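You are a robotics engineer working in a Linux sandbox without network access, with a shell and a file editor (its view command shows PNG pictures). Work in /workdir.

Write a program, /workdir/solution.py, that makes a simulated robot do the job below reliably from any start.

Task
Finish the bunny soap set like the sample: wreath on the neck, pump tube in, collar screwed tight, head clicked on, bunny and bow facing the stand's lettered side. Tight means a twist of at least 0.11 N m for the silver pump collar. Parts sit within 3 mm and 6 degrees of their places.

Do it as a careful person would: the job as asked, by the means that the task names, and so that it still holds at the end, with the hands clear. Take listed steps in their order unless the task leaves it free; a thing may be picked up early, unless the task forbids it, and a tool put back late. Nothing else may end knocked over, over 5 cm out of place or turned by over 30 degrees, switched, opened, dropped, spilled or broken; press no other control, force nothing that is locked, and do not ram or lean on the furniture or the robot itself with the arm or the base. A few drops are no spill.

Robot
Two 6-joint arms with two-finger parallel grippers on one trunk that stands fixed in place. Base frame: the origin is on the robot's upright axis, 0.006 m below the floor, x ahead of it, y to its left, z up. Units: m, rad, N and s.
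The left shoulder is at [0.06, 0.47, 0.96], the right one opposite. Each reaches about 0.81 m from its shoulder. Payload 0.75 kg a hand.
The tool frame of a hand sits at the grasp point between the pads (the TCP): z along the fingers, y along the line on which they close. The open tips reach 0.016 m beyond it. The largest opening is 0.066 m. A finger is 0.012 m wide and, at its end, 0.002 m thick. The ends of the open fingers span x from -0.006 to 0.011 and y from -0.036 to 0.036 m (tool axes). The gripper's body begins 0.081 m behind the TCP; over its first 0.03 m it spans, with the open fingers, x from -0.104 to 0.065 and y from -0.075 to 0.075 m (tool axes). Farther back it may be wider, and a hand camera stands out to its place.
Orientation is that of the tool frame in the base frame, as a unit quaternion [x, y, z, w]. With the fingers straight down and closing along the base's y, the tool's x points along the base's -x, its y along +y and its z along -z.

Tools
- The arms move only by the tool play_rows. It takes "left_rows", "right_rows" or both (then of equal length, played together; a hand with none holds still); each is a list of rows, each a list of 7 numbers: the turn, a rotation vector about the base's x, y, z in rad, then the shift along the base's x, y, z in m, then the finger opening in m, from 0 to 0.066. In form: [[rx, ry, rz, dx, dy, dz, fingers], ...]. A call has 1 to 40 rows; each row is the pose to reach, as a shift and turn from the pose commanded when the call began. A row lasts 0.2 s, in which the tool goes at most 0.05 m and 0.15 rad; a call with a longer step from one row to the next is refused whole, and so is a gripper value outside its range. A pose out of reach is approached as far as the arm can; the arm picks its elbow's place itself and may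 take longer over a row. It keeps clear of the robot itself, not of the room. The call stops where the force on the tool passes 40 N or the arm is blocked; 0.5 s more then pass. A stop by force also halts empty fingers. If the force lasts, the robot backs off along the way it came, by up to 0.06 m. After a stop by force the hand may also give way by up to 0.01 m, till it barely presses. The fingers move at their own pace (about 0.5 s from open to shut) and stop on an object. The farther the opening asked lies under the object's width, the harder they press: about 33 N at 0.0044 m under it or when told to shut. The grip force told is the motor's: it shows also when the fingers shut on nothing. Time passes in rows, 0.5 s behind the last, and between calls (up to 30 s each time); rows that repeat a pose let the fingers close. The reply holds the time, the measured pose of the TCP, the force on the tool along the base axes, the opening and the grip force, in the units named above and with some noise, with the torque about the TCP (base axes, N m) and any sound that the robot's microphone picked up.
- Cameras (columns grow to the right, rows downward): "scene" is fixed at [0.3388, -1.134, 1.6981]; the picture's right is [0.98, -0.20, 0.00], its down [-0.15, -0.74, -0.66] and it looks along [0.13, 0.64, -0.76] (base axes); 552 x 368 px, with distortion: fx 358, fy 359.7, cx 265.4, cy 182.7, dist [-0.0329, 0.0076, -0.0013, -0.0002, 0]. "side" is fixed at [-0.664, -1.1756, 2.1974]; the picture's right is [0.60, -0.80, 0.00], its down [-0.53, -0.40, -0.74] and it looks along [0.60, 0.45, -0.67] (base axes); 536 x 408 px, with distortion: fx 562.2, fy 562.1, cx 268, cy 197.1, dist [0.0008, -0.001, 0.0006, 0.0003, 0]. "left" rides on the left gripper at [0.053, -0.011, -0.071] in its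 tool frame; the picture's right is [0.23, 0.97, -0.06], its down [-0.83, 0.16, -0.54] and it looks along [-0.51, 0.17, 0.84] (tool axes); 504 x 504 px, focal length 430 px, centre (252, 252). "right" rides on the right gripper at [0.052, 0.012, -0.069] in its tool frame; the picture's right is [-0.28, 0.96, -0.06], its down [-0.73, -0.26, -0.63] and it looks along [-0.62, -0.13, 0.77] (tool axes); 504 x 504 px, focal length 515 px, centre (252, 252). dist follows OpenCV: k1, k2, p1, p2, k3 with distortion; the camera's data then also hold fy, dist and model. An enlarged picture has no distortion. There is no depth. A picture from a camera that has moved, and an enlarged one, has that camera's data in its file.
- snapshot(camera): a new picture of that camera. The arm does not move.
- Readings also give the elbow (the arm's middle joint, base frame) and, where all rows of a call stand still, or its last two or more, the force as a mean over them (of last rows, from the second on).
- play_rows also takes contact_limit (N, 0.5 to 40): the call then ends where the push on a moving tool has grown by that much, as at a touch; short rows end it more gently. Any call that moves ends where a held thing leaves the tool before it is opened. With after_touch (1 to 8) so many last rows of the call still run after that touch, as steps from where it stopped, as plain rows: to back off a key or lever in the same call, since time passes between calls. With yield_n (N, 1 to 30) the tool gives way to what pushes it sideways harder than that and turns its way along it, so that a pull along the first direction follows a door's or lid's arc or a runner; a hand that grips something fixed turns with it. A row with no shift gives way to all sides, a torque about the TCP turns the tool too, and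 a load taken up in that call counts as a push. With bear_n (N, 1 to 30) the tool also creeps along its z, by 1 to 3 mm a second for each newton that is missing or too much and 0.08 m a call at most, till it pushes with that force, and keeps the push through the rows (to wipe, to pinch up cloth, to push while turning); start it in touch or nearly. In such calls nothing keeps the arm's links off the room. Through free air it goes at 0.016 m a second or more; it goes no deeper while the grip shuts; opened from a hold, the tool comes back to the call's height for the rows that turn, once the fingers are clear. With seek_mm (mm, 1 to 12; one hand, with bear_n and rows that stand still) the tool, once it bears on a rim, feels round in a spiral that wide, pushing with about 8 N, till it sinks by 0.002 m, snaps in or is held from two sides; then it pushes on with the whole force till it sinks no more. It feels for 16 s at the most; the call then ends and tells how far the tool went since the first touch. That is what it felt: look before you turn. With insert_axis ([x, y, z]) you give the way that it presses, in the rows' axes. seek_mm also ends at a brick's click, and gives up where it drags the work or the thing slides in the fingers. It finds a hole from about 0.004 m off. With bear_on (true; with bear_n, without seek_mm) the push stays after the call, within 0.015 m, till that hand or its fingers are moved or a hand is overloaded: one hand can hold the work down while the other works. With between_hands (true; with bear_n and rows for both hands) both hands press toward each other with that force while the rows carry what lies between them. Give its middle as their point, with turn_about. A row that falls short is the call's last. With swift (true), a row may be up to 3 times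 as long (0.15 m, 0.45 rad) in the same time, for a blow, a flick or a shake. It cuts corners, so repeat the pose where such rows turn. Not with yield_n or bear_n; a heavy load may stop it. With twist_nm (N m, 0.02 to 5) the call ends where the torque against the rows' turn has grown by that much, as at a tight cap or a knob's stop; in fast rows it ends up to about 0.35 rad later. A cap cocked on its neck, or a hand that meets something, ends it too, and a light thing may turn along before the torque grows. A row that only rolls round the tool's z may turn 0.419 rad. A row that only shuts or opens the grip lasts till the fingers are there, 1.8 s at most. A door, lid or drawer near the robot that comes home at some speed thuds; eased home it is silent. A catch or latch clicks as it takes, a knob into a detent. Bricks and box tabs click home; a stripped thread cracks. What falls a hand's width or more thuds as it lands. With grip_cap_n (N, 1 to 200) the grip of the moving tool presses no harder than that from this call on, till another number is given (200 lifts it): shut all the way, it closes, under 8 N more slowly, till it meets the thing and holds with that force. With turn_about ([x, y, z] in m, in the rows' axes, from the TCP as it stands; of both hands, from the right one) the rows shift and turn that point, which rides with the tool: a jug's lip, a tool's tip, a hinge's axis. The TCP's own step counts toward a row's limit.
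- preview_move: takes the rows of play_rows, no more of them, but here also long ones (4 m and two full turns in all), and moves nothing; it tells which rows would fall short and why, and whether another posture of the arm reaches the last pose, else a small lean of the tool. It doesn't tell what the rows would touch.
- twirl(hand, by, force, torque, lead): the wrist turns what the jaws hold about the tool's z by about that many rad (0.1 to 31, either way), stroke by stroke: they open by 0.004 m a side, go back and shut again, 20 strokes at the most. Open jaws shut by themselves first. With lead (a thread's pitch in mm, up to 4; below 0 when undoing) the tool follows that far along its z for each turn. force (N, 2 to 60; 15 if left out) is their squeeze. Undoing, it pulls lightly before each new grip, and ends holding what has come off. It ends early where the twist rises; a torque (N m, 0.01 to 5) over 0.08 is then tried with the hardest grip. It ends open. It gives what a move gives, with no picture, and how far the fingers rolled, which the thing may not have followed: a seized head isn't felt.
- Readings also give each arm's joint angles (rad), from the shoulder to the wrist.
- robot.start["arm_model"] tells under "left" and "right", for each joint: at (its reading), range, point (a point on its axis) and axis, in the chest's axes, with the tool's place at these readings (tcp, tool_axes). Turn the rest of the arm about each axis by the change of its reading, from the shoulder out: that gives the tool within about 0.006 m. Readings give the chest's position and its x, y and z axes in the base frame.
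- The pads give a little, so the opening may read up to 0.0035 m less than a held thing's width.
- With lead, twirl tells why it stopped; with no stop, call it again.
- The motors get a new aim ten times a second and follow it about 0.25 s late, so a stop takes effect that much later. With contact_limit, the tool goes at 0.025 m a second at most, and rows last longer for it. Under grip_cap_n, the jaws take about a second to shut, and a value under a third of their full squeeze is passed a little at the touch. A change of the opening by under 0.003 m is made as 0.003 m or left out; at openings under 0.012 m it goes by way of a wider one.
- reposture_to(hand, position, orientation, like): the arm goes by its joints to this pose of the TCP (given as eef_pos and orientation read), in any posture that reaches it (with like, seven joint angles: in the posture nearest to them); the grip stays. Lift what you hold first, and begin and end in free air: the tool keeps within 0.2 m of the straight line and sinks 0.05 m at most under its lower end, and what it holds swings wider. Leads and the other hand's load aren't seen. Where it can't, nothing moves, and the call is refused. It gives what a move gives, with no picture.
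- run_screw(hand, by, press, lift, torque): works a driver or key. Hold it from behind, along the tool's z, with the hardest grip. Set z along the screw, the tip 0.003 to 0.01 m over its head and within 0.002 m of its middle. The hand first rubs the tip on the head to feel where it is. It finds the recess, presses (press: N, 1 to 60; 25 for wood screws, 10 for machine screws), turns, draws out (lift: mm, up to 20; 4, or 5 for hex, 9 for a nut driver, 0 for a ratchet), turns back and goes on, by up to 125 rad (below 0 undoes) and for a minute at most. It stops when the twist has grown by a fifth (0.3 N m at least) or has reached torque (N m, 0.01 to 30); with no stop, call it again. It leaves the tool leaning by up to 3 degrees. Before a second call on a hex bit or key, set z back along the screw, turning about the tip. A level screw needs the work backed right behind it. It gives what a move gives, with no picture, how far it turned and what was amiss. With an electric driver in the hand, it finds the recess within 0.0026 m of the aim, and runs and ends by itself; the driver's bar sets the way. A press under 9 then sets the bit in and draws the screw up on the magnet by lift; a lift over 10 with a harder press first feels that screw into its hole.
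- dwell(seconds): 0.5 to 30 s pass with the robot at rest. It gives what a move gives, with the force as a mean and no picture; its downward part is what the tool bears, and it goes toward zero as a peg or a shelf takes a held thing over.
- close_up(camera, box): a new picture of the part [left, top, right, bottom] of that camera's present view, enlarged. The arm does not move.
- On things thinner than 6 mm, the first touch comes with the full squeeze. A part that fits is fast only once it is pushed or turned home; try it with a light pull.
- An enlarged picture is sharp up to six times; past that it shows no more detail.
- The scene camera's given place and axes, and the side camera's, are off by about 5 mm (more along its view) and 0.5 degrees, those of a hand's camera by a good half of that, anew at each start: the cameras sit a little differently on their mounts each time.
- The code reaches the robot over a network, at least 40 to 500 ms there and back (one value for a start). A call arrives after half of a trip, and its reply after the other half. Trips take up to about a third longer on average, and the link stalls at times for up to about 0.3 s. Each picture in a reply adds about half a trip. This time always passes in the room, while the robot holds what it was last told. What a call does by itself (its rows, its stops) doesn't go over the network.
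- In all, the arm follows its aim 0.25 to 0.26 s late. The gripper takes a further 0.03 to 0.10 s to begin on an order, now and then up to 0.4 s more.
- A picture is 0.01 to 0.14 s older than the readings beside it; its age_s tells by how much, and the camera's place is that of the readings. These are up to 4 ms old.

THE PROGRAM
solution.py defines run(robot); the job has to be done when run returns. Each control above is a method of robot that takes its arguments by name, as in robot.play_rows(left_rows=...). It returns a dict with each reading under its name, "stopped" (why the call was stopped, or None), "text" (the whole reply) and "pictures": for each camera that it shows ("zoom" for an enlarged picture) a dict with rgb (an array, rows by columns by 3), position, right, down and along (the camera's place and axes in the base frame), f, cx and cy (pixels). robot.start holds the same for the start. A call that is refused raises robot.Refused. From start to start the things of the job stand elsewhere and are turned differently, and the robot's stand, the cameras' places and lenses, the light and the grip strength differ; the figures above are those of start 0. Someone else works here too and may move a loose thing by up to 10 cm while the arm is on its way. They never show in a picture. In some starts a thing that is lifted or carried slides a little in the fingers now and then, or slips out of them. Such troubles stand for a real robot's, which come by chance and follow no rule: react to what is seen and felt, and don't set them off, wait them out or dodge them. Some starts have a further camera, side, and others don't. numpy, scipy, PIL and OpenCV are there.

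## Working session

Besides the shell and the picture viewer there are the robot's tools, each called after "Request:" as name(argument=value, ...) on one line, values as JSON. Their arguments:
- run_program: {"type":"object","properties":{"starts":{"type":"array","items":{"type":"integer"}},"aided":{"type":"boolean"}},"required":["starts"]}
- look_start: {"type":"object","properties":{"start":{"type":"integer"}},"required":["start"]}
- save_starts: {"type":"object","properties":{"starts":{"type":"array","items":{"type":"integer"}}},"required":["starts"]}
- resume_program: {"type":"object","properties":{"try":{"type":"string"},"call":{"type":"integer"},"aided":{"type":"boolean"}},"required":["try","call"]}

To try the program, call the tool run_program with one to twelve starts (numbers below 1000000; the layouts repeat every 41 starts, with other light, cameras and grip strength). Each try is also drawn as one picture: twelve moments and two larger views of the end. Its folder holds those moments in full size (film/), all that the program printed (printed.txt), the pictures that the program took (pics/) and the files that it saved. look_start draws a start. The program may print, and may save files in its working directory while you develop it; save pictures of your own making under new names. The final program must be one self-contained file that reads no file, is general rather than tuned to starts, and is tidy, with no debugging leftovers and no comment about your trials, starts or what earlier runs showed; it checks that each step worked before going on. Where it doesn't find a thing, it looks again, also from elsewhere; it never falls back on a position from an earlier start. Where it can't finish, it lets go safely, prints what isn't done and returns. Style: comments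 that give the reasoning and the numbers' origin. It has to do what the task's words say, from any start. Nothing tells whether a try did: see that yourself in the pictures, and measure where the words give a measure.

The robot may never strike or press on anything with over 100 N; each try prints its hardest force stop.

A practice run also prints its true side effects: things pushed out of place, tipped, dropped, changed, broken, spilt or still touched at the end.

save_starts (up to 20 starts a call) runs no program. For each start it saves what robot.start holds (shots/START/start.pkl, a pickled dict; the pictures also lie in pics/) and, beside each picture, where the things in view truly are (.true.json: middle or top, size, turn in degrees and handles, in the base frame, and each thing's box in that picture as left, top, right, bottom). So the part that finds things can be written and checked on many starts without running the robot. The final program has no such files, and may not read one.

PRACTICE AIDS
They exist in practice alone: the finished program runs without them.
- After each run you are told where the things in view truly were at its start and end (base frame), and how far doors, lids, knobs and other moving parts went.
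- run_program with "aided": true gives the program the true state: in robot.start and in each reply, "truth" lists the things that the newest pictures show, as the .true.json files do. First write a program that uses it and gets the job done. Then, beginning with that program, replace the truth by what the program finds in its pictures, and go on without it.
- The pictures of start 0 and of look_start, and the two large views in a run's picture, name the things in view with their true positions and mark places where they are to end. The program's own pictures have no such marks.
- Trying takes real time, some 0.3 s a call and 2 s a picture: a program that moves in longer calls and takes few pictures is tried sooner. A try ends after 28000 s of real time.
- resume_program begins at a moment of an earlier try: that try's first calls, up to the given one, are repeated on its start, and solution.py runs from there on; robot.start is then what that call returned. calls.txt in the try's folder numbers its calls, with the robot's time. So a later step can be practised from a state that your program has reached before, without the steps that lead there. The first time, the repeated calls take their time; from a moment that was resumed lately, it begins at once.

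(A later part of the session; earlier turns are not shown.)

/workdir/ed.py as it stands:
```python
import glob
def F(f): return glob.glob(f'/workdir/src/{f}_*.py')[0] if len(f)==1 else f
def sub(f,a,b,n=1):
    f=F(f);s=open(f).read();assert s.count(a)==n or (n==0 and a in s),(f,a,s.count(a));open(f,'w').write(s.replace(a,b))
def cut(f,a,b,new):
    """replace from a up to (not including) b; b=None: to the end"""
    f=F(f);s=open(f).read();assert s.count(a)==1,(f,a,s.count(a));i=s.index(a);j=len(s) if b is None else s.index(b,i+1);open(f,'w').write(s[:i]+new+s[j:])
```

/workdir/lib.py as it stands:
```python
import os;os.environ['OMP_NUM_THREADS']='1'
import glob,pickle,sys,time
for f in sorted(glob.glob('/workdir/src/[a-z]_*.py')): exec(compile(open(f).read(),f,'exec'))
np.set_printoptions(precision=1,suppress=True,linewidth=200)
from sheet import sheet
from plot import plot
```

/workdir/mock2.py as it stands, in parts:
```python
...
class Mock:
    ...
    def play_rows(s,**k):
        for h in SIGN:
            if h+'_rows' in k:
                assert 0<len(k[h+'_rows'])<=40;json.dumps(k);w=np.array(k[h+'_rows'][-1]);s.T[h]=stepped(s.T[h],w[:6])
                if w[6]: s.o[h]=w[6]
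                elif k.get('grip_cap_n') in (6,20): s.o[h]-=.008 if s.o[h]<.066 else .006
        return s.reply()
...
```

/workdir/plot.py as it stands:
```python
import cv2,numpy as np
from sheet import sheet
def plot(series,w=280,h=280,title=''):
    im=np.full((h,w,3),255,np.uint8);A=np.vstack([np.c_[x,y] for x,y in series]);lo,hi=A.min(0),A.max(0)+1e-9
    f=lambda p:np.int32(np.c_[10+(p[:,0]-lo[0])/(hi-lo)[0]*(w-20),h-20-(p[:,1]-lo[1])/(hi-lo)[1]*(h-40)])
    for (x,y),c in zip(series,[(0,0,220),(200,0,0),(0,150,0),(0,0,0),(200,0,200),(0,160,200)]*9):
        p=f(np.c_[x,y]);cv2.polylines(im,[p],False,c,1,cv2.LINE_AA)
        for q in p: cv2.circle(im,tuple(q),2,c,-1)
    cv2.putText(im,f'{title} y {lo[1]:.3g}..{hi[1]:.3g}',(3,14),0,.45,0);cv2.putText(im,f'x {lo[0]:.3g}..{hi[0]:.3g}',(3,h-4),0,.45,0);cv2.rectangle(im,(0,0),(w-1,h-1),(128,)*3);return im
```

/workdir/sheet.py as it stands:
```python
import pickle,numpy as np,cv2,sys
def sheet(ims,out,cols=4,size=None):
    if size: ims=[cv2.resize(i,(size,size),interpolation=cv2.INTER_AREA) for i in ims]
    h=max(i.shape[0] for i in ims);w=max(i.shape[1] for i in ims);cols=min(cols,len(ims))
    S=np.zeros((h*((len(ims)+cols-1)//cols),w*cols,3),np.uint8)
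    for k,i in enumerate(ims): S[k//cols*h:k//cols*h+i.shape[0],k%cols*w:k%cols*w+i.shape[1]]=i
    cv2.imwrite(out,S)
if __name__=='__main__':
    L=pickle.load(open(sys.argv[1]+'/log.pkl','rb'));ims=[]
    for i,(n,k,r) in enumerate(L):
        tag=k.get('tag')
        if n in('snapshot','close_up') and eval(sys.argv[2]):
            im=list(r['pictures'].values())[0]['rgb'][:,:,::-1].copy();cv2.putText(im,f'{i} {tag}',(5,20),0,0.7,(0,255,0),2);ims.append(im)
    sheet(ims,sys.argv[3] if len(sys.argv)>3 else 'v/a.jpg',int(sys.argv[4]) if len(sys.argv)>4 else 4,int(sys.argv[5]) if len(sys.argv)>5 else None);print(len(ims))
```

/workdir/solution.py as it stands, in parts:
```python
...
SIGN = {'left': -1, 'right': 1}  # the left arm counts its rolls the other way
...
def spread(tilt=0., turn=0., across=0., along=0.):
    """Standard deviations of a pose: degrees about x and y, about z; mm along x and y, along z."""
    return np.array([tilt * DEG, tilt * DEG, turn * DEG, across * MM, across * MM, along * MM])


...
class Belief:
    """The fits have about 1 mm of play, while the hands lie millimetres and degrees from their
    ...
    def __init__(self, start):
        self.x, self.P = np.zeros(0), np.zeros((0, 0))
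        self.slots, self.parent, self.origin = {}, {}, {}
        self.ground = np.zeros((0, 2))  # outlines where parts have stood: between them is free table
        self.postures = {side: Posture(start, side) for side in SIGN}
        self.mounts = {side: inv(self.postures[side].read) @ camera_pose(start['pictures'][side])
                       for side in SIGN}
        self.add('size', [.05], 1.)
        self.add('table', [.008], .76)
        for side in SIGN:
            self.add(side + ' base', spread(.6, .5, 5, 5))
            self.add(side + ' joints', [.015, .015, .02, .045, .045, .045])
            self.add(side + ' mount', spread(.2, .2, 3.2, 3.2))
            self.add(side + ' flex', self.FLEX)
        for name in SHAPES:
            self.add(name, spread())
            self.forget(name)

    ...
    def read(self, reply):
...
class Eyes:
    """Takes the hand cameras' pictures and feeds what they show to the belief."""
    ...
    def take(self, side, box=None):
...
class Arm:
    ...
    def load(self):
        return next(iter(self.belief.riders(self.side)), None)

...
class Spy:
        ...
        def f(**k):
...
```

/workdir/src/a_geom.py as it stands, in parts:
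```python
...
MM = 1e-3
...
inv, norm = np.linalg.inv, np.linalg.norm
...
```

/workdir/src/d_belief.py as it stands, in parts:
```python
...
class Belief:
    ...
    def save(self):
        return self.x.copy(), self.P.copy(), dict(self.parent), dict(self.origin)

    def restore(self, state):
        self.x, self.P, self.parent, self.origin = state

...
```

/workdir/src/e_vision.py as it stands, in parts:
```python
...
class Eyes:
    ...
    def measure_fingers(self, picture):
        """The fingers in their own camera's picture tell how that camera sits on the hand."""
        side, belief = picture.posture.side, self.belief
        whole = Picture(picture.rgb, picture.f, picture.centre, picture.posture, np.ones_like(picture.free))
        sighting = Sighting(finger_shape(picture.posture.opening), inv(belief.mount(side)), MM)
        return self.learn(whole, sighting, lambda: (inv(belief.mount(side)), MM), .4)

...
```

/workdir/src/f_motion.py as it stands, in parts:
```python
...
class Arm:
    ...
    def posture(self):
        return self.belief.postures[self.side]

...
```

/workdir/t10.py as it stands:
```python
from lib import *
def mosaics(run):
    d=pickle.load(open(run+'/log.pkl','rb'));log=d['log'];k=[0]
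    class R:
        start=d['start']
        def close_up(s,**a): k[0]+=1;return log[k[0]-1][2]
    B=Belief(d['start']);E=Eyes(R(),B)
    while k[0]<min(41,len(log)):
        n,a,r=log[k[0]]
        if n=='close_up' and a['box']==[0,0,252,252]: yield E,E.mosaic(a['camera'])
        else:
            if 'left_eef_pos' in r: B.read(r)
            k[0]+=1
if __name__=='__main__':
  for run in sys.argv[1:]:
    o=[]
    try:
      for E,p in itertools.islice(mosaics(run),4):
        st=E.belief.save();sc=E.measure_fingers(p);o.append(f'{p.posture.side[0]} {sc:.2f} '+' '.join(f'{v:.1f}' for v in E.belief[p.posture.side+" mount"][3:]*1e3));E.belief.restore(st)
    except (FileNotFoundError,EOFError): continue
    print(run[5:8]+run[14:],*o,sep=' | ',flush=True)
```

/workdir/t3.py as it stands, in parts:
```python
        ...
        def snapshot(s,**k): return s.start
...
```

```bash
cd /workdir && cat > t11.py <<'E'
from t10 import *
for run in sys.argv[1:]:
    o=[]
    for E,p in itertools.islice(mosaics(run),4):
        B=E.belief;nm=p.posture.side+' mount';R=[]
        for dz in np.arange(-18,19,3):
            st=B.save();B.x[B.slots[nm]][5]=dz*MM;sc=E.measure_fingers(p);R.append((sc,B[nm][3:]*1e3));B.restore(st)
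        R.sort(key=lambda r:-r[0]);other=[r for r in R if norm(r[1]-R[0][1])>2]
        o.append(f'{p.posture.side[0]} {R[0][0]:.2f} '+' '.join(f'{v:.1f}' for v in R[0][1])+(f' ({other[0][0]:.2f})' if other else ''))
    print(run[5:8]+run[14:],*o,sep=' | ',flush=True)
E
time python3 t11.py runs/026* runs/027_start50 runs/029_start5{3,4,5,8,9} runs/030_start{51,56,57,60}
```

```text
02641 | r 0.72 -5.4 0.8 10.9 (0.68) | r 0.77 -5.4 0.8 10.9 (0.77) | l 0.66 0.3 0.4 -9.9 (0.62) | l 0.62 2.9 -0.9 -3.0 (0.61)
02642 | r 0.77 0.8 -0.0 1.7 (0.66) | r 0.70 0.8 -0.1 1.8 (0.69) | l 0.75 1.3 -0.2 1.2 (0.56) | l 0.65 1.2 -0.1 1.2 (0.49)
02643 | r 0.74 0.5 0.2 0.4 (0.56) | r 0.63 0.6 0.2 0.3 (0.54) | l 0.77 -0.3 0.8 -1.4 (0.65) | l 0.65 -0.4 0.7 -1.3 (0.54)
02644 | r 0.74 3.2 -1.1 0.6 (0.62) | r 0.77 3.3 -1.1 0.6 (0.63) | l 0.75 3.3 -1.9 -0.8 (0.65) | l 0.65 3.3 -1.9 -0.7 (0.62)
02645 | r 0.81 -0.2 2.3 -2.6 (0.61) | r 0.77 -0.1 2.3 -2.6 (0.62) | l 0.75 3.0 -2.7 0.5 (0.57) | l 0.70 3.0 -2.7 0.5 (0.64)
02646 | r 0.81 -4.4 -0.7 11.4 (0.77) | r 0.81 -1.4 2.4 -2.8 (0.79) | l 0.59 -0.1 0.6 -2.0 (0.58) | l 0.74 -0.1 0.6 -1.8 (0.62)
02647 | r 0.76 0.2 1.2 -4.1 (0.67) | r 0.70 0.2 1.2 -3.9 (0.57) | l 0.69 0.9 2.0 -3.9 (0.56) | l 0.70 1.0 2.0 -3.9 (0.60)
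02648 | r 0.70 -2.1 1.1 3.7 (0.64) | r 0.64 -2.1 1.1 3.6 (0.56) | l 0.77 1.6 3.7 -0.1 (0.64) | l 0.66 1.6 3.7 0.0 (0.55)
02649 | r 0.73 0.2 0.1 -3.5 (0.66) | r 0.74 0.3 0.1 -3.3 (0.72) | l 0.78 1.4 -2.9 -1.7 (0.64) | l 0.60 1.4 -2.9 -1.7 (0.48)
02652 | r 0.78 0.5 0.7 2.6 (0.65) | r 0.64 0.4 0.7 2.7 (0.54) | l 0.72 3.0 0.9 7.6 (0.68) | l 0.69 2.7 1.2 6.2 (0.64)
02750 | r 0.65 0.1 0.4 -1.4 (0.60) | r 0.56 0.1 0.4 -1.4 (0.50) | l 0.68 3.4 -2.4 -2.5 (0.50) | l 0.67 3.4 -2.4 -2.5 (0.55)
02953 | r 0.74 -2.1 -2.2 16.9 (0.72) | r 0.67 -1.9 -2.2 15.9 (0.62) | l 0.62 -1.7 1.6 -1.0 (0.53) | l 0.64 -1.7 1.6 -1.0 (0.53)
02954 | r 0.74 -0.3 1.4 -4.2 (0.64) | r 0.74 -0.3 1.4 -3.9 (0.66) | l 0.68 2.2 3.1 -2.5 (0.54) | l 0.64 2.2 3.1 -2.7 (0.55)
02955 | r 0.81 0.9 -1.8 -2.0 (0.61) | r 0.63 0.9 -1.7 -2.2 (0.57) | l 0.68 1.6 -0.2 -1.8 (0.52) | l 0.70 1.6 -0.2 -1.8 (0.58)
02958 | r 0.82 -2.2 -1.3 -12.4 (0.80) | r 0.77 -6.3 -4.8 8.2 (0.77) | l 0.74 -1.6 4.2 -0.2 (0.65) | l 0.71 -1.6 4.2 -0.0 (0.58)
02959 | r 0.77 0.8 2.3 -1.1 (0.60) | r 0.80 0.9 2.3 -1.0 (0.71) | l 0.58 1.5 1.3 -4.1 (0.49) | l 0.74 1.5 1.3 -4.2 (0.65)
03051 | r 0.72 -0.1 4.0 -1.6 (0.55) | r 0.63 -0.0 4.0 -1.6 (0.60) | l 0.71 -3.7 0.5 4.6 (0.59) | l 0.68 -3.7 0.5 4.6 (0.58)
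03056 | r 0.75 1.7 -5.7 14.9 (0.74) | r 0.71 1.8 -5.7 15.3 (0.70) | l 0.65 2.3 3.6 -0.8 (0.57) | l 0.64 2.4 3.6 -0.8 (0.63)
03057 | r 0.74 1.6 1.2 6.8 (0.71) | r 0.71 -0.2 0.1 13.5 (0.68) | l 0.74 0.4 -2.9 0.5 (0.72) | l 0.69 0.4 -3.0 0.6 (0.67)
03060 | r 0.67 -0.1 3.7 -9.3 (0.64) | r 0.66 -0.1 3.7 -9.3 (0.60) | l 0.66 -0.1 0.8 -0.5 (0.55) | l 0.65 -0.1 0.8 -0.6 (0.58)
real	1m3.752s
user	1m2.390s
sys	0m1.611s
```

```bash
cd /workdir && cp solution.py /tmp/sol_y3.py && cat > y4.py <<'E'
import pickle
def run(robot):
    out = []
    for w in (.012, .02, .03, .04, .05, .066):
        rows = [[0, 0, 0, 0, 0, 0, w]] * 3
        r = robot.play_rows(left_rows=rows, right_rows=rows)
        out.append((r, {s: robot.snapshot(camera=s) for s in ('left', 'right')}))
    pickle.dump(dict(start=robot.start, out=out), open('f.pkl', 'wb'))
    raise SystemExit
E
sed -i '$d' y4.py; cp y4.py solution.py
```

```text
(no output)
```

Request:
run_program(starts=[41,58,60,57,52,46,82,83,84,85], aided=true)

```text
start 41: the program ran to its end; ended at 13 s after 18 calls; force stops 0; side effects: none; picture: runs/031_start41/film.png
truly, at the start (base frame, m): marble soap stand middle [0.512, 0.01, 0.773], turned -104.0 degrees; small bunny bottle middle [0.54, 0.134, 0.824], turned 108.0 degrees; paper rose wreath middle [0.468, 0.151, 0.771], turned -148.0 degrees; white pump tube middle [0.507, 0.276, 0.842], turned 143.0 degrees; purple satin bow middle [0.383, -0.092, 0.771], turned -163.0 degrees; oval guest soap middle [0.418, -0.035, 0.775], turned 36.0 degrees; silver pump collar middle [0.402, 0.157, 0.773], turned -159.0 degrees; silver pump head middle [0.346, -0.249, 0.774], turned 128.0 degrees; sample soap set middle [0.464, -0.21, 0.859], turned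 -97.0 degrees; tall pump holder middle [0.507, 0.276, 0.821], turned -107.0 degrees; flat paintbrush middle [0.647, -0.218, 0.769], turned 27.0 degrees
truly, at the end (base frame, m): marble soap stand middle [0.512, 0.01, 0.773], turned -104.0 degrees; small bunny bottle middle [0.54, 0.134, 0.824], turned 108.0 degrees; paper rose wreath middle [0.468, 0.151, 0.771], turned -148.0 degrees; white pump tube middle [0.507, 0.276, 0.842], turned 143.0 degrees; purple satin bow middle [0.383, -0.092, 0.771], turned -163.0 degrees; oval guest soap middle [0.418, -0.035, 0.775], turned 36.0 degrees; silver pump collar middle [0.402, 0.157, 0.773], turned -159.0 degrees; silver pump head middle [0.346, -0.249, 0.774], turned 128.0 degrees; sample soap set middle [0.464, -0.21, 0.859], turned -97.0 degrees; tall pump holder middle [0.507, 0.276, 0.821], turned -107.0 degrees; flat paintbrush middle [0.647, -0.218, 0.769], turned 27.0 degrees

start 58: the program ran to its end; ended at 15 s after 18 calls; force stops 0; side effects: none; picture: runs/031_start58/film.png
truly, at the start (base frame, m): marble soap stand middle [0.509, -0.004, 0.774], turned -158.0 degrees; small bunny bottle middle [0.435, 0.141, 0.83], turned -81.0 degrees; paper rose wreath middle [0.328, -0.289, 0.771], turned -73.0 degrees; white pump tube middle [0.405, 0.283, 0.849], turned -18.0 degrees; purple satin bow middle [0.337, 0.105, 0.772], turned 88.0 degrees; oval guest soap middle [0.32, -0.071, 0.776], turned 138.0 degrees; silver pump collar middle [0.338, 0.013, 0.774], turned 79.0 degrees; silver pump head middle [0.377, -0.12, 0.775], turned 108.0 degrees; sample soap set middle [0.46, -0.182, 0.869], turned -88.0 degrees; tall pump holder middle [0.405, 0.283, 0.827], turned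 -58.0 degrees; scalloped paper plate middle [0.624, 0.16, 0.816], turned -64.0 degrees; wrapped napkin pack middle [0.652, 0.172, 0.815], turned -63.0 degrees; sealed sequin box middle [0.574, 0.348, 0.781], turned -94.0 degrees; black plastic tray middle [0.574, 0.348, 0.771], turned -94.0 degrees; flat paintbrush middle [0.63, -0.189, 0.77], turned -28.0 degrees
truly, at the end (base frame, m): marble soap stand middle [0.509, -0.004, 0.774], turned -158.0 degrees; small bunny bottle middle [0.435, 0.141, 0.83], turned -81.0 degrees; paper rose wreath middle [0.328, -0.289, 0.771], turned -73.0 degrees; white pump tube middle [0.405, 0.283, 0.849], turned -18.0 degrees; purple satin bow middle [0.337, 0.105, 0.772], turned 88.0 degrees; oval guest soap middle [0.32, -0.071, 0.776], turned 138.0 degrees; silver pump collar middle [0.338, 0.013, 0.774], turned 79.0 degrees; silver pump head middle [0.377, -0.12, 0.775], turned 108.0 degrees; sample soap set middle [0.46, -0.182, 0.869], turned -88.0 degrees; tall pump holder middle [0.405, 0.283, 0.827], turned -58.0 degrees; scalloped paper plate middle [0.624, 0.16, 0.816], turned -64.0 degrees; wrapped napkin pack middle [0.652, 0.172, 0.815], turned -63.0 degrees; sealed sequin box middle [0.574, 0.348, 0.781], turned -94.0 degrees; black plastic tray middle [0.574, 0.348, 0.771], turned -94.0 degrees; flat paintbrush middle [0.63, -0.189, 0.77], turned -28.0 degrees

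start 60: the program ran to its end; ended at 9 s after 18 calls; force stops 0; side effects: none; picture: runs/031_start60/film.png
truly, at the start (base frame, m): marble soap stand middle [0.49, 0.02, 0.775], turned 77.0 degrees; small bunny bottle middle [0.54, 0.164, 0.833], turned -98.0 degrees; paper rose wreath middle [0.379, 0.167, 0.773], turned 53.0 degrees; white pump tube middle [0.431, 0.273, 0.852], turned -18.0 degrees; purple satin bow middle [0.342, 0.04, 0.774], turned 22.0 degrees; oval guest soap middle [0.412, 0.062, 0.777], turned 57.0 degrees; silver pump collar middle [0.411, -0.203, 0.775], turned 6.0 degrees; silver pump head middle [0.383, -0.072, 0.776], turned 123.0 degrees; tall pump holder middle [0.431, 0.273, 0.83], turned -99.0 degrees; sample soap set middle [0.525, -0.165, 0.872], turned -87.0 degrees; scalloped paper plate middle [0.682, 0.182, 0.816], turned -63.0 degrees; wrapped napkin pack middle [0.708, 0.193, 0.813], turned -62.0 degrees; sealed sequin box middle [0.598, 0.374, 0.783], turned -63.0 degrees; glitter jar lid middle [0.479, 0.498, 0.88], turned -117.0 degrees; black plastic tray middle [0.598, 0.374, 0.773], turned -63.0 degrees; glitter jar middle [0.479, 0.498, 0.826], turned -117.0 degrees
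truly, at the end (base frame, m): marble soap stand middle [0.49, 0.02, 0.775], turned 77.0 degrees; small bunny bottle middle [0.54, 0.164, 0.833], turned -98.0 degrees; paper rose wreath middle [0.379, 0.167, 0.773], turned 53.0 degrees; white pump tube middle [0.431, 0.273, 0.852], turned -18.0 degrees; purple satin bow middle [0.342, 0.04, 0.774], turned 22.0 degrees; oval guest soap middle [0.412, 0.062, 0.777], turned 57.0 degrees; silver pump collar middle [0.411, -0.203, 0.775], turned 6.0 degrees; silver pump head middle [0.383, -0.072, 0.776], turned 123.0 degrees; tall pump holder middle [0.431, 0.273, 0.83], turned -99.0 degrees; sample soap set middle [0.525, -0.165, 0.872], turned -87.0 degrees; scalloped paper plate middle [0.682, 0.182, 0.816], turned -63.0 degrees; wrapped napkin pack middle [0.708, 0.193, 0.813], turned -62.0 degrees; sealed sequin box middle [0.598, 0.374, 0.783], turned -63.0 degrees; glitter jar lid middle [0.479, 0.498, 0.88], turned -117.0 degrees; black plastic tray middle [0.598, 0.374, 0.773], turned -63.0 degrees; glitter jar middle [0.479, 0.498, 0.826], turned -117.0 degrees

start 57: the program ran to its end; ended at 12 s after 18 calls; force stops 0; side effects: none; picture: runs/031_start57/film.png
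truly, at the start (base frame, m): marble soap stand middle [0.385, 0.119, 0.759], turned -72.0 degrees; small bunny bottle middle [0.462, 0.235, 0.811], turned -95.0 degrees; paper rose wreath middle [0.335, 0.247, 0.756], turned -70.0 degrees; white pump tube middle [0.345, 0.346, 0.829], turned 133.0 degrees; purple satin bow middle [0.304, -0.191, 0.757], turned 151.0 degrees; oval guest soap middle [0.305, 0.091, 0.761], turned 124.0 degrees; silver pump collar middle [0.339, 0.008, 0.759], turned -133.0 degrees; silver pump head middle [0.262, -0.028, 0.76], turned -102.0 degrees; sample soap set middle [0.422, -0.117, 0.847], turned -82.0 degrees; tall pump holder middle [0.345, 0.346, 0.808], turned -118.0 degrees; flat paintbrush middle [0.535, -0.068, 0.755], turned -66.0 degrees; scalloped paper plate middle [0.613, 0.251, 0.801], turned -66.0 degrees; sealed sequin box middle [0.569, 0.426, 0.766], turned -86.0 degrees; glitter jar lid middle [0.454, 0.596, 0.86], turned -107.0 degrees; black plastic tray middle [0.569, 0.426, 0.757], turned -86.0 degrees; paint bottle middle [0.591, 0.572, 0.94], turned -19.0 degrees
truly, at the end (base frame, m): marble soap stand middle [0.385, 0.119, 0.759], turned -72.0 degrees; small bunny bottle middle [0.462, 0.235, 0.811], turned -95.0 degrees; paper rose wreath middle [0.335, 0.247, 0.756], turned -70.0 degrees; white pump tube middle [0.345, 0.346, 0.829], turned 133.0 degrees; purple satin bow middle [0.304, -0.191, 0.757], turned 151.0 degrees; oval guest soap middle [0.305, 0.091, 0.761], turned 124.0 degrees; silver pump collar middle [0.339, 0.008, 0.759], turned -133.0 degrees; silver pump head middle [0.262, -0.028, 0.76], turned -102.0 degrees; sample soap set middle [0.422, -0.117, 0.847], turned -82.0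 degrees; tall pump holder middle [0.345, 0.346, 0.808], turned -118.0 degrees; flat paintbrush middle [0.535, -0.068, 0.755], turned -66.0 degrees; scalloped paper plate middle [0.613, 0.251, 0.801], turned -66.0 degrees; sealed sequin box middle [0.569, 0.426, 0.766], turned -86.0 degrees; glitter jar lid middle [0.454, 0.596, 0.86], turned -107.0 degrees; black plastic tray middle [0.569, 0.426, 0.757], turned -86.0 degrees; paint bottle middle [0.591, 0.572, 0.94], turned -19.0 degrees

start 52: the program ran to its end; ended at 11 s after 18 calls; force stops 0; side effects: none; picture: runs/031_start52/film.png
truly, at the start (base frame, m): marble soap stand middle [0.456, -0.111, 0.775], turned 7.0 degrees; small bunny bottle middle [0.446, 0.202, 0.827], turned 81.0 degrees; paper rose wreath middle [0.421, 0.12, 0.773], turned -97.0 degrees; white pump tube middle [0.536, 0.114, 0.844], turned -21.0 degrees; purple satin bow middle [0.508, -0.011, 0.774], turned 3.0 degrees; oval guest soap middle [0.409, -0.235, 0.777], turned 100.0 degrees; silver pump collar middle [0.414, 0.046, 0.775], turned -107.0 degrees; silver pump head middle [0.466, 0.064, 0.776], turned 173.0 degrees; sample soap set middle [0.49, -0.258, 0.862], turned -99.0 degrees; tall pump holder middle [0.563, 0.116, 0.824], turned -105.0 degrees; glitter jar lid middle [0.599, 0.385, 0.889], turned -96.0 degrees; glitter jar middle [0.599, 0.385, 0.83], turned -96.0 degrees; sealed sequin box middle [0.692, 0.254, 0.783], turned -128.0 degrees; scalloped paper plate middle [0.713, 0.067, 0.816], turned -73.0 degrees; black plastic tray middle [0.692, 0.254, 0.773], turned -128.0 degrees; paint bottle middle [0.718, 0.369, 0.956], turned -23.0 degrees
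truly, at the end (base frame, m): marble soap stand middle [0.456, -0.111, 0.775], turned 7.0 degrees; small bunny bottle middle [0.446, 0.202, 0.827], turned 81.0 degrees; paper rose wreath middle [0.421, 0.12, 0.773], turned -97.0 degrees; white pump tube middle [0.536, 0.114, 0.844], turned -21.0 degrees; purple satin bow middle [0.508, -0.011, 0.774], turned 3.0 degrees; oval guest soap middle [0.409, -0.235, 0.777], turned 100.0 degrees; silver pump collar middle [0.414, 0.046, 0.775], turned -107.0 degrees; silver pump head middle [0.466, 0.064, 0.776], turned 173.0 degrees; sample soap set middle [0.49, -0.258, 0.862], turned -99.0 degrees; tall pump holder middle [0.563, 0.116, 0.824], turned -105.0 degrees; glitter jar lid middle [0.599, 0.385, 0.889], turned -96.0 degrees; glitter jar middle [0.599, 0.385, 0.83], turned -96.0 degrees; sealed sequin box middle [0.692, 0.254, 0.783], turned -128.0 degrees; scalloped paper plate middle [0.713, 0.067, 0.816], turned -73.0 degrees; black plastic tray middle [0.692, 0.254, 0.773], turned -128.0 degrees; paint bottle middle [0.718, 0.369, 0.956], turned -23.0 degrees

start 46: the program ran to its end; ended at 15 s after 18 calls; force stops 0; side effects: none; picture: runs/031_start46/film.png
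truly, at the start (base frame, m): marble soap stand middle [0.486, -0.007, 0.777], turned -113.0 degrees; small bunny bottle middle [0.447, 0.151, 0.837], turned -74.0 degrees; paper rose wreath middle [0.375, -0.051, 0.775], turned -85.0 degrees; white pump tube middle [0.408, 0.25, 0.857], turned 108.0 degrees; purple satin bow middle [0.396, 0.058, 0.776], turned 104.0 degrees; oval guest soap middle [0.517, 0.126, 0.779], turned -102.0 degrees; silver pump collar middle [0.337, 0.073, 0.777], turned 73.0 degrees; silver pump head middle [0.33, -0.219, 0.778], turned 134.0 degrees; sample soap set middle [0.445, -0.19, 0.877], turned -97.0 degrees; tall pump holder middle [0.408, 0.25, 0.833], turned -100.0 degrees; sealed sequin box middle [0.547, 0.341, 0.783], turned -79.0 degrees; flat paintbrush middle [0.586, -0.278, 0.772], turned -45.0 degrees; black plastic tray middle [0.547, 0.341, 0.774], turned -79.0 degrees; glitter jar lid middle [0.509, 0.466, 0.893], turned -49.0 degrees; scalloped paper plate middle [0.666, 0.098, 0.817], turned -72.0 degrees; glitter jar middle [0.509, 0.466, 0.833], turned -49.0 degrees
truly, at the end (base frame, m): marble soap stand middle [0.486, -0.007, 0.777], turned -113.0 degrees; small bunny bottle middle [0.447, 0.151, 0.837], turned -74.0 degrees; paper rose wreath middle [0.375, -0.051, 0.775], turned -85.0 degrees; white pump tube middle [0.408, 0.25, 0.857], turned 108.0 degrees; purple satin bow middle [0.396, 0.058, 0.776], turned 104.0 degrees; oval guest soap middle [0.517, 0.126, 0.779], turned -102.0 degrees; silver pump collar middle [0.337, 0.073, 0.777], turned 73.0 degrees; silver pump head middle [0.33, -0.219, 0.778], turned 134.0 degrees; sample soap set middle [0.445, -0.19, 0.877], turned -97.0 degrees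; tall pump holder middle [0.408, 0.25, 0.833], turned -100.0 degrees; sealed sequin box middle [0.547, 0.341, 0.783], turned -79.0 degrees; flat paintbrush middle [0.586, -0.278, 0.772], turned -45.0 degrees; black plastic tray middle [0.547, 0.341, 0.774], turned -79.0 degrees; glitter jar lid middle [0.509, 0.466, 0.893], turned -49.0 degrees; scalloped paper plate middle [0.666, 0.098, 0.817], turned -72.0 degrees; glitter jar middle [0.509, 0.466, 0.833], turned -49.0 degrees

start 82: the program ran to its end; ended at 10 s after 18 calls; force stops 0; side effects: none; picture: runs/031_start82/film.png
truly, at the start (base frame, m): marble soap stand middle [0.512, 0.01, 0.773], turned -104.0 degrees; small bunny bottle middle [0.54, 0.134, 0.824], turned 108.0 degrees; paper rose wreath middle [0.468, 0.151, 0.771], turned -148.0 degrees; white pump tube middle [0.507, 0.276, 0.842], turned 143.0 degrees; purple satin bow middle [0.383, -0.092, 0.771], turned -163.0 degrees; oval guest soap middle [0.418, -0.035, 0.775], turned 36.0 degrees; silver pump collar middle [0.402, 0.157, 0.773], turned -159.0 degrees; silver pump head middle [0.346, -0.249, 0.774], turned 128.0 degrees; sample soap set middle [0.464, -0.21, 0.859], turned -97.0 degrees; tall pump holder middle [0.507, 0.276, 0.821], turned -107.0 degrees; sealed sequin box middle [0.632, 0.303, 0.781], turned -96.0 degrees
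truly, at the end (base frame, m): marble soap stand middle [0.512, 0.01, 0.773], turned -104.0 degrees; small bunny bottle middle [0.54, 0.134, 0.824], turned 108.0 degrees; paper rose wreath middle [0.468, 0.151, 0.771], turned -148.0 degrees; white pump tube middle [0.507, 0.276, 0.842], turned 143.0 degrees; purple satin bow middle [0.383, -0.092, 0.771], turned -163.0 degrees; oval guest soap middle [0.418, -0.035, 0.775], turned 36.0 degrees; silver pump collar middle [0.402, 0.157, 0.773], turned -159.0 degrees; silver pump head middle [0.346, -0.249, 0.774], turned 128.0 degrees; sample soap set middle [0.464, -0.21, 0.859], turned -97.0 degrees; tall pump holder middle [0.507, 0.276, 0.821], turned -107.0 degrees; sealed sequin box middle [0.632, 0.303, 0.781], turned -96.0 degrees

start 83: the program ran to its end; ended at 11 s after 18 calls; force stops 0; side effects: none; picture: runs/031_start83/film.png
truly, at the start (base frame, m): marble soap stand middle [0.479, 0.028, 0.776], turned -75.0 degrees; small bunny bottle middle [0.453, 0.182, 0.83], turned 12.0 degrees; paper rose wreath middle [0.339, 0.148, 0.773], turned -119.0 degrees; white pump tube middle [0.414, 0.297, 0.849], turned -40.0 degrees; purple satin bow middle [0.326, 0.07, 0.774], turned 126.0 degrees; oval guest soap middle [0.35, -0.027, 0.778], turned -69.0 degrees; silver pump collar middle [0.329, -0.245, 0.776], turned 47.0 degrees; silver pump head middle [0.33, -0.142, 0.777], turned -97.0 degrees; sample soap set middle [0.425, -0.195, 0.868], turned -71.0 degrees; tall pump holder middle [0.414, 0.297, 0.827], turned -75.0 degrees
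truly, at the end (base frame, m): marble soap stand middle [0.479, 0.028, 0.776], turned -75.0 degrees; small bunny bottle middle [0.453, 0.182, 0.83], turned 12.0 degrees; paper rose wreath middle [0.339, 0.148, 0.773], turned -119.0 degrees; white pump tube middle [0.414, 0.297, 0.849], turned -40.0 degrees; purple satin bow middle [0.326, 0.07, 0.774], turned 126.0 degrees; oval guest soap middle [0.35, -0.027, 0.778], turned -69.0 degrees; silver pump collar middle [0.329, -0.245, 0.776], turned 47.0 degrees; silver pump head middle [0.33, -0.142, 0.777], turned -97.0 degrees; sample soap set middle [0.425, -0.195, 0.868], turned -71.0 degrees; tall pump holder middle [0.414, 0.297, 0.827], turned -75.0 degrees

start 84: the program ran to its end; ended at 10 s after 18 calls; force stops 0; side effects: none; picture: runs/031_start84/film.png
truly, at the start (base frame, m): marble soap stand middle [0.43, 0.099, 0.767], turned 177.0 degrees; small bunny bottle middle [0.276, 0.285, 0.824], turned -85.0 degrees; paper rose wreath middle [0.31, 0.168, 0.764], turned -133.0 degrees; white pump tube middle [0.388, 0.273, 0.844], turned 82.0 degrees; purple satin bow middle [0.297, -0.001, 0.765], turned 52.0 degrees; oval guest soap middle [0.313, -0.071, 0.769], turned 108.0 degrees; silver pump collar middle [0.333, -0.173, 0.767], turned -158.0 degrees; silver pump head middle [0.325, 0.05, 0.768], turned -77.0 degrees; tall pump holder middle [0.388, 0.273, 0.821], turned -74.0 degrees; sample soap set middle [0.422, -0.071, 0.863], turned -87.0 degrees; scalloped paper plate middle [0.571, 0.294, 0.807], turned -62.0 degrees; wrapped napkin pack middle [0.596, 0.305, 0.804], turned -61.0 degrees
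truly, at the end (base frame, m): marble soap stand middle [0.43, 0.099, 0.767], turned 177.0 degrees; small bunny bottle middle [0.276, 0.285, 0.824], turned -85.0 degrees; paper rose wreath middle [0.31, 0.168, 0.764], turned -133.0 degrees; white pump tube middle [0.388, 0.273, 0.844], turned 82.0 degrees; purple satin bow middle [0.297, -0.001, 0.765], turned 52.0 degrees; oval guest soap middle [0.313, -0.071, 0.769], turned 108.0 degrees; silver pump collar middle [0.333, -0.173, 0.767], turned -158.0 degrees; silver pump head middle [0.325, 0.05, 0.768], turned -77.0 degrees; tall pump holder middle [0.388, 0.273, 0.821], turned -74.0 degrees; sample soap set middle [0.422, -0.071, 0.863], turned -87.0 degrees; scalloped paper plate middle [0.571, 0.294, 0.807], turned -62.0 degrees; wrapped napkin pack middle [0.596, 0.305, 0.804], turned -61.0 degrees

start 85: the program ran to its end; ended at 17 s after 18 calls; force stops 0; side effects: none; picture: runs/031_start85/film.png
truly, at the start (base frame, m): marble soap stand middle [0.428, 0.046, 0.77], turned 160.0 degrees; small bunny bottle middle [0.494, 0.203, 0.821], turned -44.0 degrees; paper rose wreath middle [0.327, -0.046, 0.768], turned 179.0 degrees; white pump tube middle [0.372, 0.276, 0.839], turned -128.0 degrees; purple satin bow middle [0.323, 0.037, 0.769], turned 113.0 degrees; oval guest soap middle [0.407, 0.155, 0.772], turned 71.0 degrees; silver pump collar middle [0.484, 0.142, 0.77], turned -121.0 degrees; silver pump head middle [0.314, 0.158, 0.771], turned -130.0 degrees; tall pump holder middle [0.372, 0.276, 0.819], turned -90.0 degrees; sample soap set middle [0.436, -0.108, 0.856], turned -96.0 degrees; sealed sequin box middle [0.524, 0.416, 0.778], turned -40.0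 degrees; scalloped paper plate middle [0.635, 0.202, 0.812], turned -72.0 degrees; paint bottle cap middle [0.659, 0.46, 0.996], turned -21.0 degrees; black plastic tray middle [0.524, 0.416, 0.769], turned -40.0 degrees; glitter jar lid middle [0.486, 0.558, 0.877], turned -83.0 degrees; paint bottle middle [0.659, 0.46, 0.952], turned -21.0 degrees
truly, at the end (base frame, m): marble soap stand middle [0.428, 0.046, 0.77], turned 160.0 degrees; small bunny bottle middle [0.494, 0.203, 0.821], turned -44.0 degrees; paper rose wreath middle [0.327, -0.046, 0.768], turned 179.0 degrees; white pump tube middle [0.372, 0.276, 0.839], turned -128.0 degrees; purple satin bow middle [0.323, 0.037, 0.769], turned 113.0 degrees; oval guest soap middle [0.407, 0.155, 0.772], turned 71.0 degrees; silver pump collar middle [0.484, 0.142, 0.77], turned -121.0 degrees; silver pump head middle [0.314, 0.158, 0.771], turned -130.0 degrees; tall pump holder middle [0.372, 0.276, 0.819], turned -90.0 degrees; sample soap set middle [0.436, -0.108, 0.856], turned -96.0 degrees; sealed sequin box middle [0.524, 0.416, 0.778], turned -40.0 degrees; scalloped paper plate middle [0.635, 0.202, 0.812], turned -72.0 degrees; paint bottle cap middle [0.659, 0.46, 0.996], turned -21.0 degrees; black plastic tray middle [0.524, 0.416, 0.769], turned -40.0 degrees; glitter jar lid middle [0.486, 0.558, 0.877], turned -83.0 degrees; paint bottle middle [0.659, 0.46, 0.952], turned -21.0 degrees
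```

```bash
cd /workdir && cp /tmp/sol_y3.py solution.py && python3 - <<'E'
from ed import *
sub('d',"spread(.2, .2, 3.2, 3.2))","spread(.2, .2, 3, 6))")
E
cat > t12.py <<'E'
from lib import *
def cases():
  for run in sorted(glob.glob('runs/031*')):
    d=pickle.load(open(run+'/f.pkl','rb'))
    for side in SIGN:
        cur=[None]
        class R:
            start=d['start']
            def snapshot(s,camera): return cur[0]
        B=Belief(d['start']);E=Eyes(R(),B);P=[]
        for r,shots in d['out']: B.read(r);cur[0]=shots[side];P.append(E.take(side))
        yield run[-2:]+side[0],side,B,E,P
if __name__=='__main__':
  for nm,side,B,E,P in cases():
    o=[]
    for p in P:
        B.postures[side]=p.posture;st=B.save();sc=E.measure_fingers(p);o.append(f'{sc:.2f} '+' '.join(f'{v:.1f}' for v in B[side+" mount"][3:]*1e3));B.restore(st)
    print(nm,*o,sep=' | ')
E
python3 t12.py
```

```text
41l | 0.68 0.6 0.3 -9.5 | 0.73 0.5 0.3 -9.4 | 0.67 0.4 0.5 -10.6 | 0.67 0.6 0.4 -9.7 | 0.72 0.5 0.5 -10.3 | 0.69 0.5 0.4 -9.9
41r | 0.81 -2.9 4.0 -4.0 | 0.79 -2.7 3.3 -1.7 | 0.78 -2.7 3.4 -2.3 | 0.73 -2.6 3.2 -1.4 | 0.67 -2.7 3.4 -1.8 | 0.61 -2.9 3.3 -1.4
46l | 0.83 0.2 0.4 -1.3 | 0.81 -0.1 0.6 -2.3 | 0.78 -0.1 0.6 -2.1 | 0.72 -0.2 0.7 -2.1 | 0.66 -0.2 0.5 -1.8 | 0.64 -0.1 0.4 -1.5
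46r | 0.79 -1.5 2.0 -1.6 | 0.76 -1.6 1.7 -0.8 | 0.87 -1.4 2.5 -3.1 | 0.77 -1.5 2.4 -2.9 | 0.69 -1.4 2.5 -2.8 | 0.68 -1.4 2.4 -2.6
52l | 0.84 1.9 2.7 0.8 | 0.80 1.8 2.5 1.6 | 0.73 1.7 2.2 2.8 | 0.73 1.8 2.3 2.5 | 0.63 1.7 2.3 2.3 | 0.68 1.9 2.1 2.9
52r | 0.84 0.4 1.0 0.2 | 0.85 0.5 0.7 2.0 | 0.86 0.6 0.6 2.7 | 0.81 0.7 0.5 2.7 | 0.76 0.6 0.6 2.5 | 0.68 0.4 0.6 2.9
57l | 0.74 0.6 -2.9 -0.4 | 0.79 0.7 -2.9 -0.3 | 0.74 0.7 -2.8 -0.4 | 0.71 0.7 -2.9 0.2 | 0.65 0.6 -2.9 0.2 | 0.67 0.6 -2.9 0.4
57r | 0.72 1.6 1.2 7.1 | 0.59 1.7 1.2 7.1 | 0.67 1.7 1.3 6.7 | 0.69 1.7 1.4 6.3 | 0.69 1.7 1.3 6.4 | 0.62 1.6 1.1 6.8
58l | 0.79 -1.6 4.4 -0.9 | 0.74 -1.7 4.1 0.4 | 0.72 -1.6 4.2 -0.0 | 0.68 -1.4 4.3 -0.2 | 0.68 -1.4 4.3 -0.2 | 0.73 -1.4 4.1 0.0
58r | 0.82 -2.4 -1.5 -11.7 | 0.72 -2.3 -1.5 -11.9 | 0.70 -2.3 -1.4 -12.4 | 0.73 -2.3 -1.3 -12.5 | 0.76 -2.3 -1.3 -12.5 | 0.81 -2.3 -1.4 -12.3
60l | 0.64 -0.1 1.1 -2.3 | 0.63 -0.1 1.1 -1.8 | 0.67 -0.1 1.0 -1.1 | 0.67 -0.1 0.9 -0.6 | 0.66 -0.1 0.9 -0.3 | 0.75 -0.1 0.8 -0.4
60r | 0.67 -0.4 3.5 -8.3 | 0.65 -1.2 2.8 -4.4 | 0.69 -0.1 3.9 -10.1 | 0.69 -0.2 3.8 -9.4 | 0.74 -0.1 3.7 -9.2 | 0.59 -2.9 1.8 -1.1
82l | 0.80 -2.2 2.8 -6.5 | 0.82 -2.4 2.9 -6.7 | 0.74 -2.4 2.8 -5.9 | 0.82 -2.3 2.8 -6.1 | 0.74 -2.4 2.9 -6.5 | 0.75 -2.3 2.8 -6.1
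82r | 0.82 -4.1 -0.6 -4.0 | 0.84 -4.1 -0.7 -3.0 | 0.75 -4.0 -0.9 -1.7 | 0.77 -4.0 -0.8 -2.0 | 0.75 -4.0 -0.8 -2.2 | 0.68 -4.0 -0.9 -1.9
83l | 0.76 0.8 1.7 -4.9 | 0.71 0.7 1.7 -4.8 | 0.73 0.8 1.6 -4.1 | 0.67 0.7 1.7 -4.2 | 0.68 0.7 1.6 -3.8 | 0.65 0.6 1.6 -3.9
83r | 0.74 1.1 0.8 -2.2 | 0.64 1.1 1.0 -2.8 | 0.63 1.2 1.3 -3.7 | 0.62 1.2 1.3 -3.7 | 0.63 1.2 1.2 -3.4 | 0.68 1.2 1.2 -3.6
84l | 0.73 2.9 -0.2 -1.3 | 0.73 2.9 -0.4 -0.8 | 0.71 3.0 -0.5 -0.5 | 0.66 3.1 -0.4 -0.7 | 0.71 3.0 -0.4 -0.4 | 0.67 3.0 -0.5 -0.2
84r | 0.86 -1.0 -1.6 -3.9 | 0.81 -1.0 -1.7 -2.9 | 0.82 -0.9 -1.7 -3.2 | 0.84 -1.0 -1.7 -2.9 | 0.72 -0.9 -1.7 -2.9 | 0.65 -0.9 -1.8 -2.8
85l | 0.66 -3.5 1.6 1.8 | 0.64 -3.4 1.4 2.5 | 0.69 -3.3 1.4 2.8 | 0.60 -3.4 1.4 2.8 | 0.58 -3.4 1.4 2.6 | 0.54 -3.4 1.3 2.4
85r | 0.77 1.1 2.3 -4.3 | 0.72 1.2 2.2 -3.5 | 0.70 1.2 2.2 -3.5 | 0.69 1.3 2.2 -3.5 | 0.69 1.3 2.2 -3.6 | 0.65 1.2 2.2 -3.9
```

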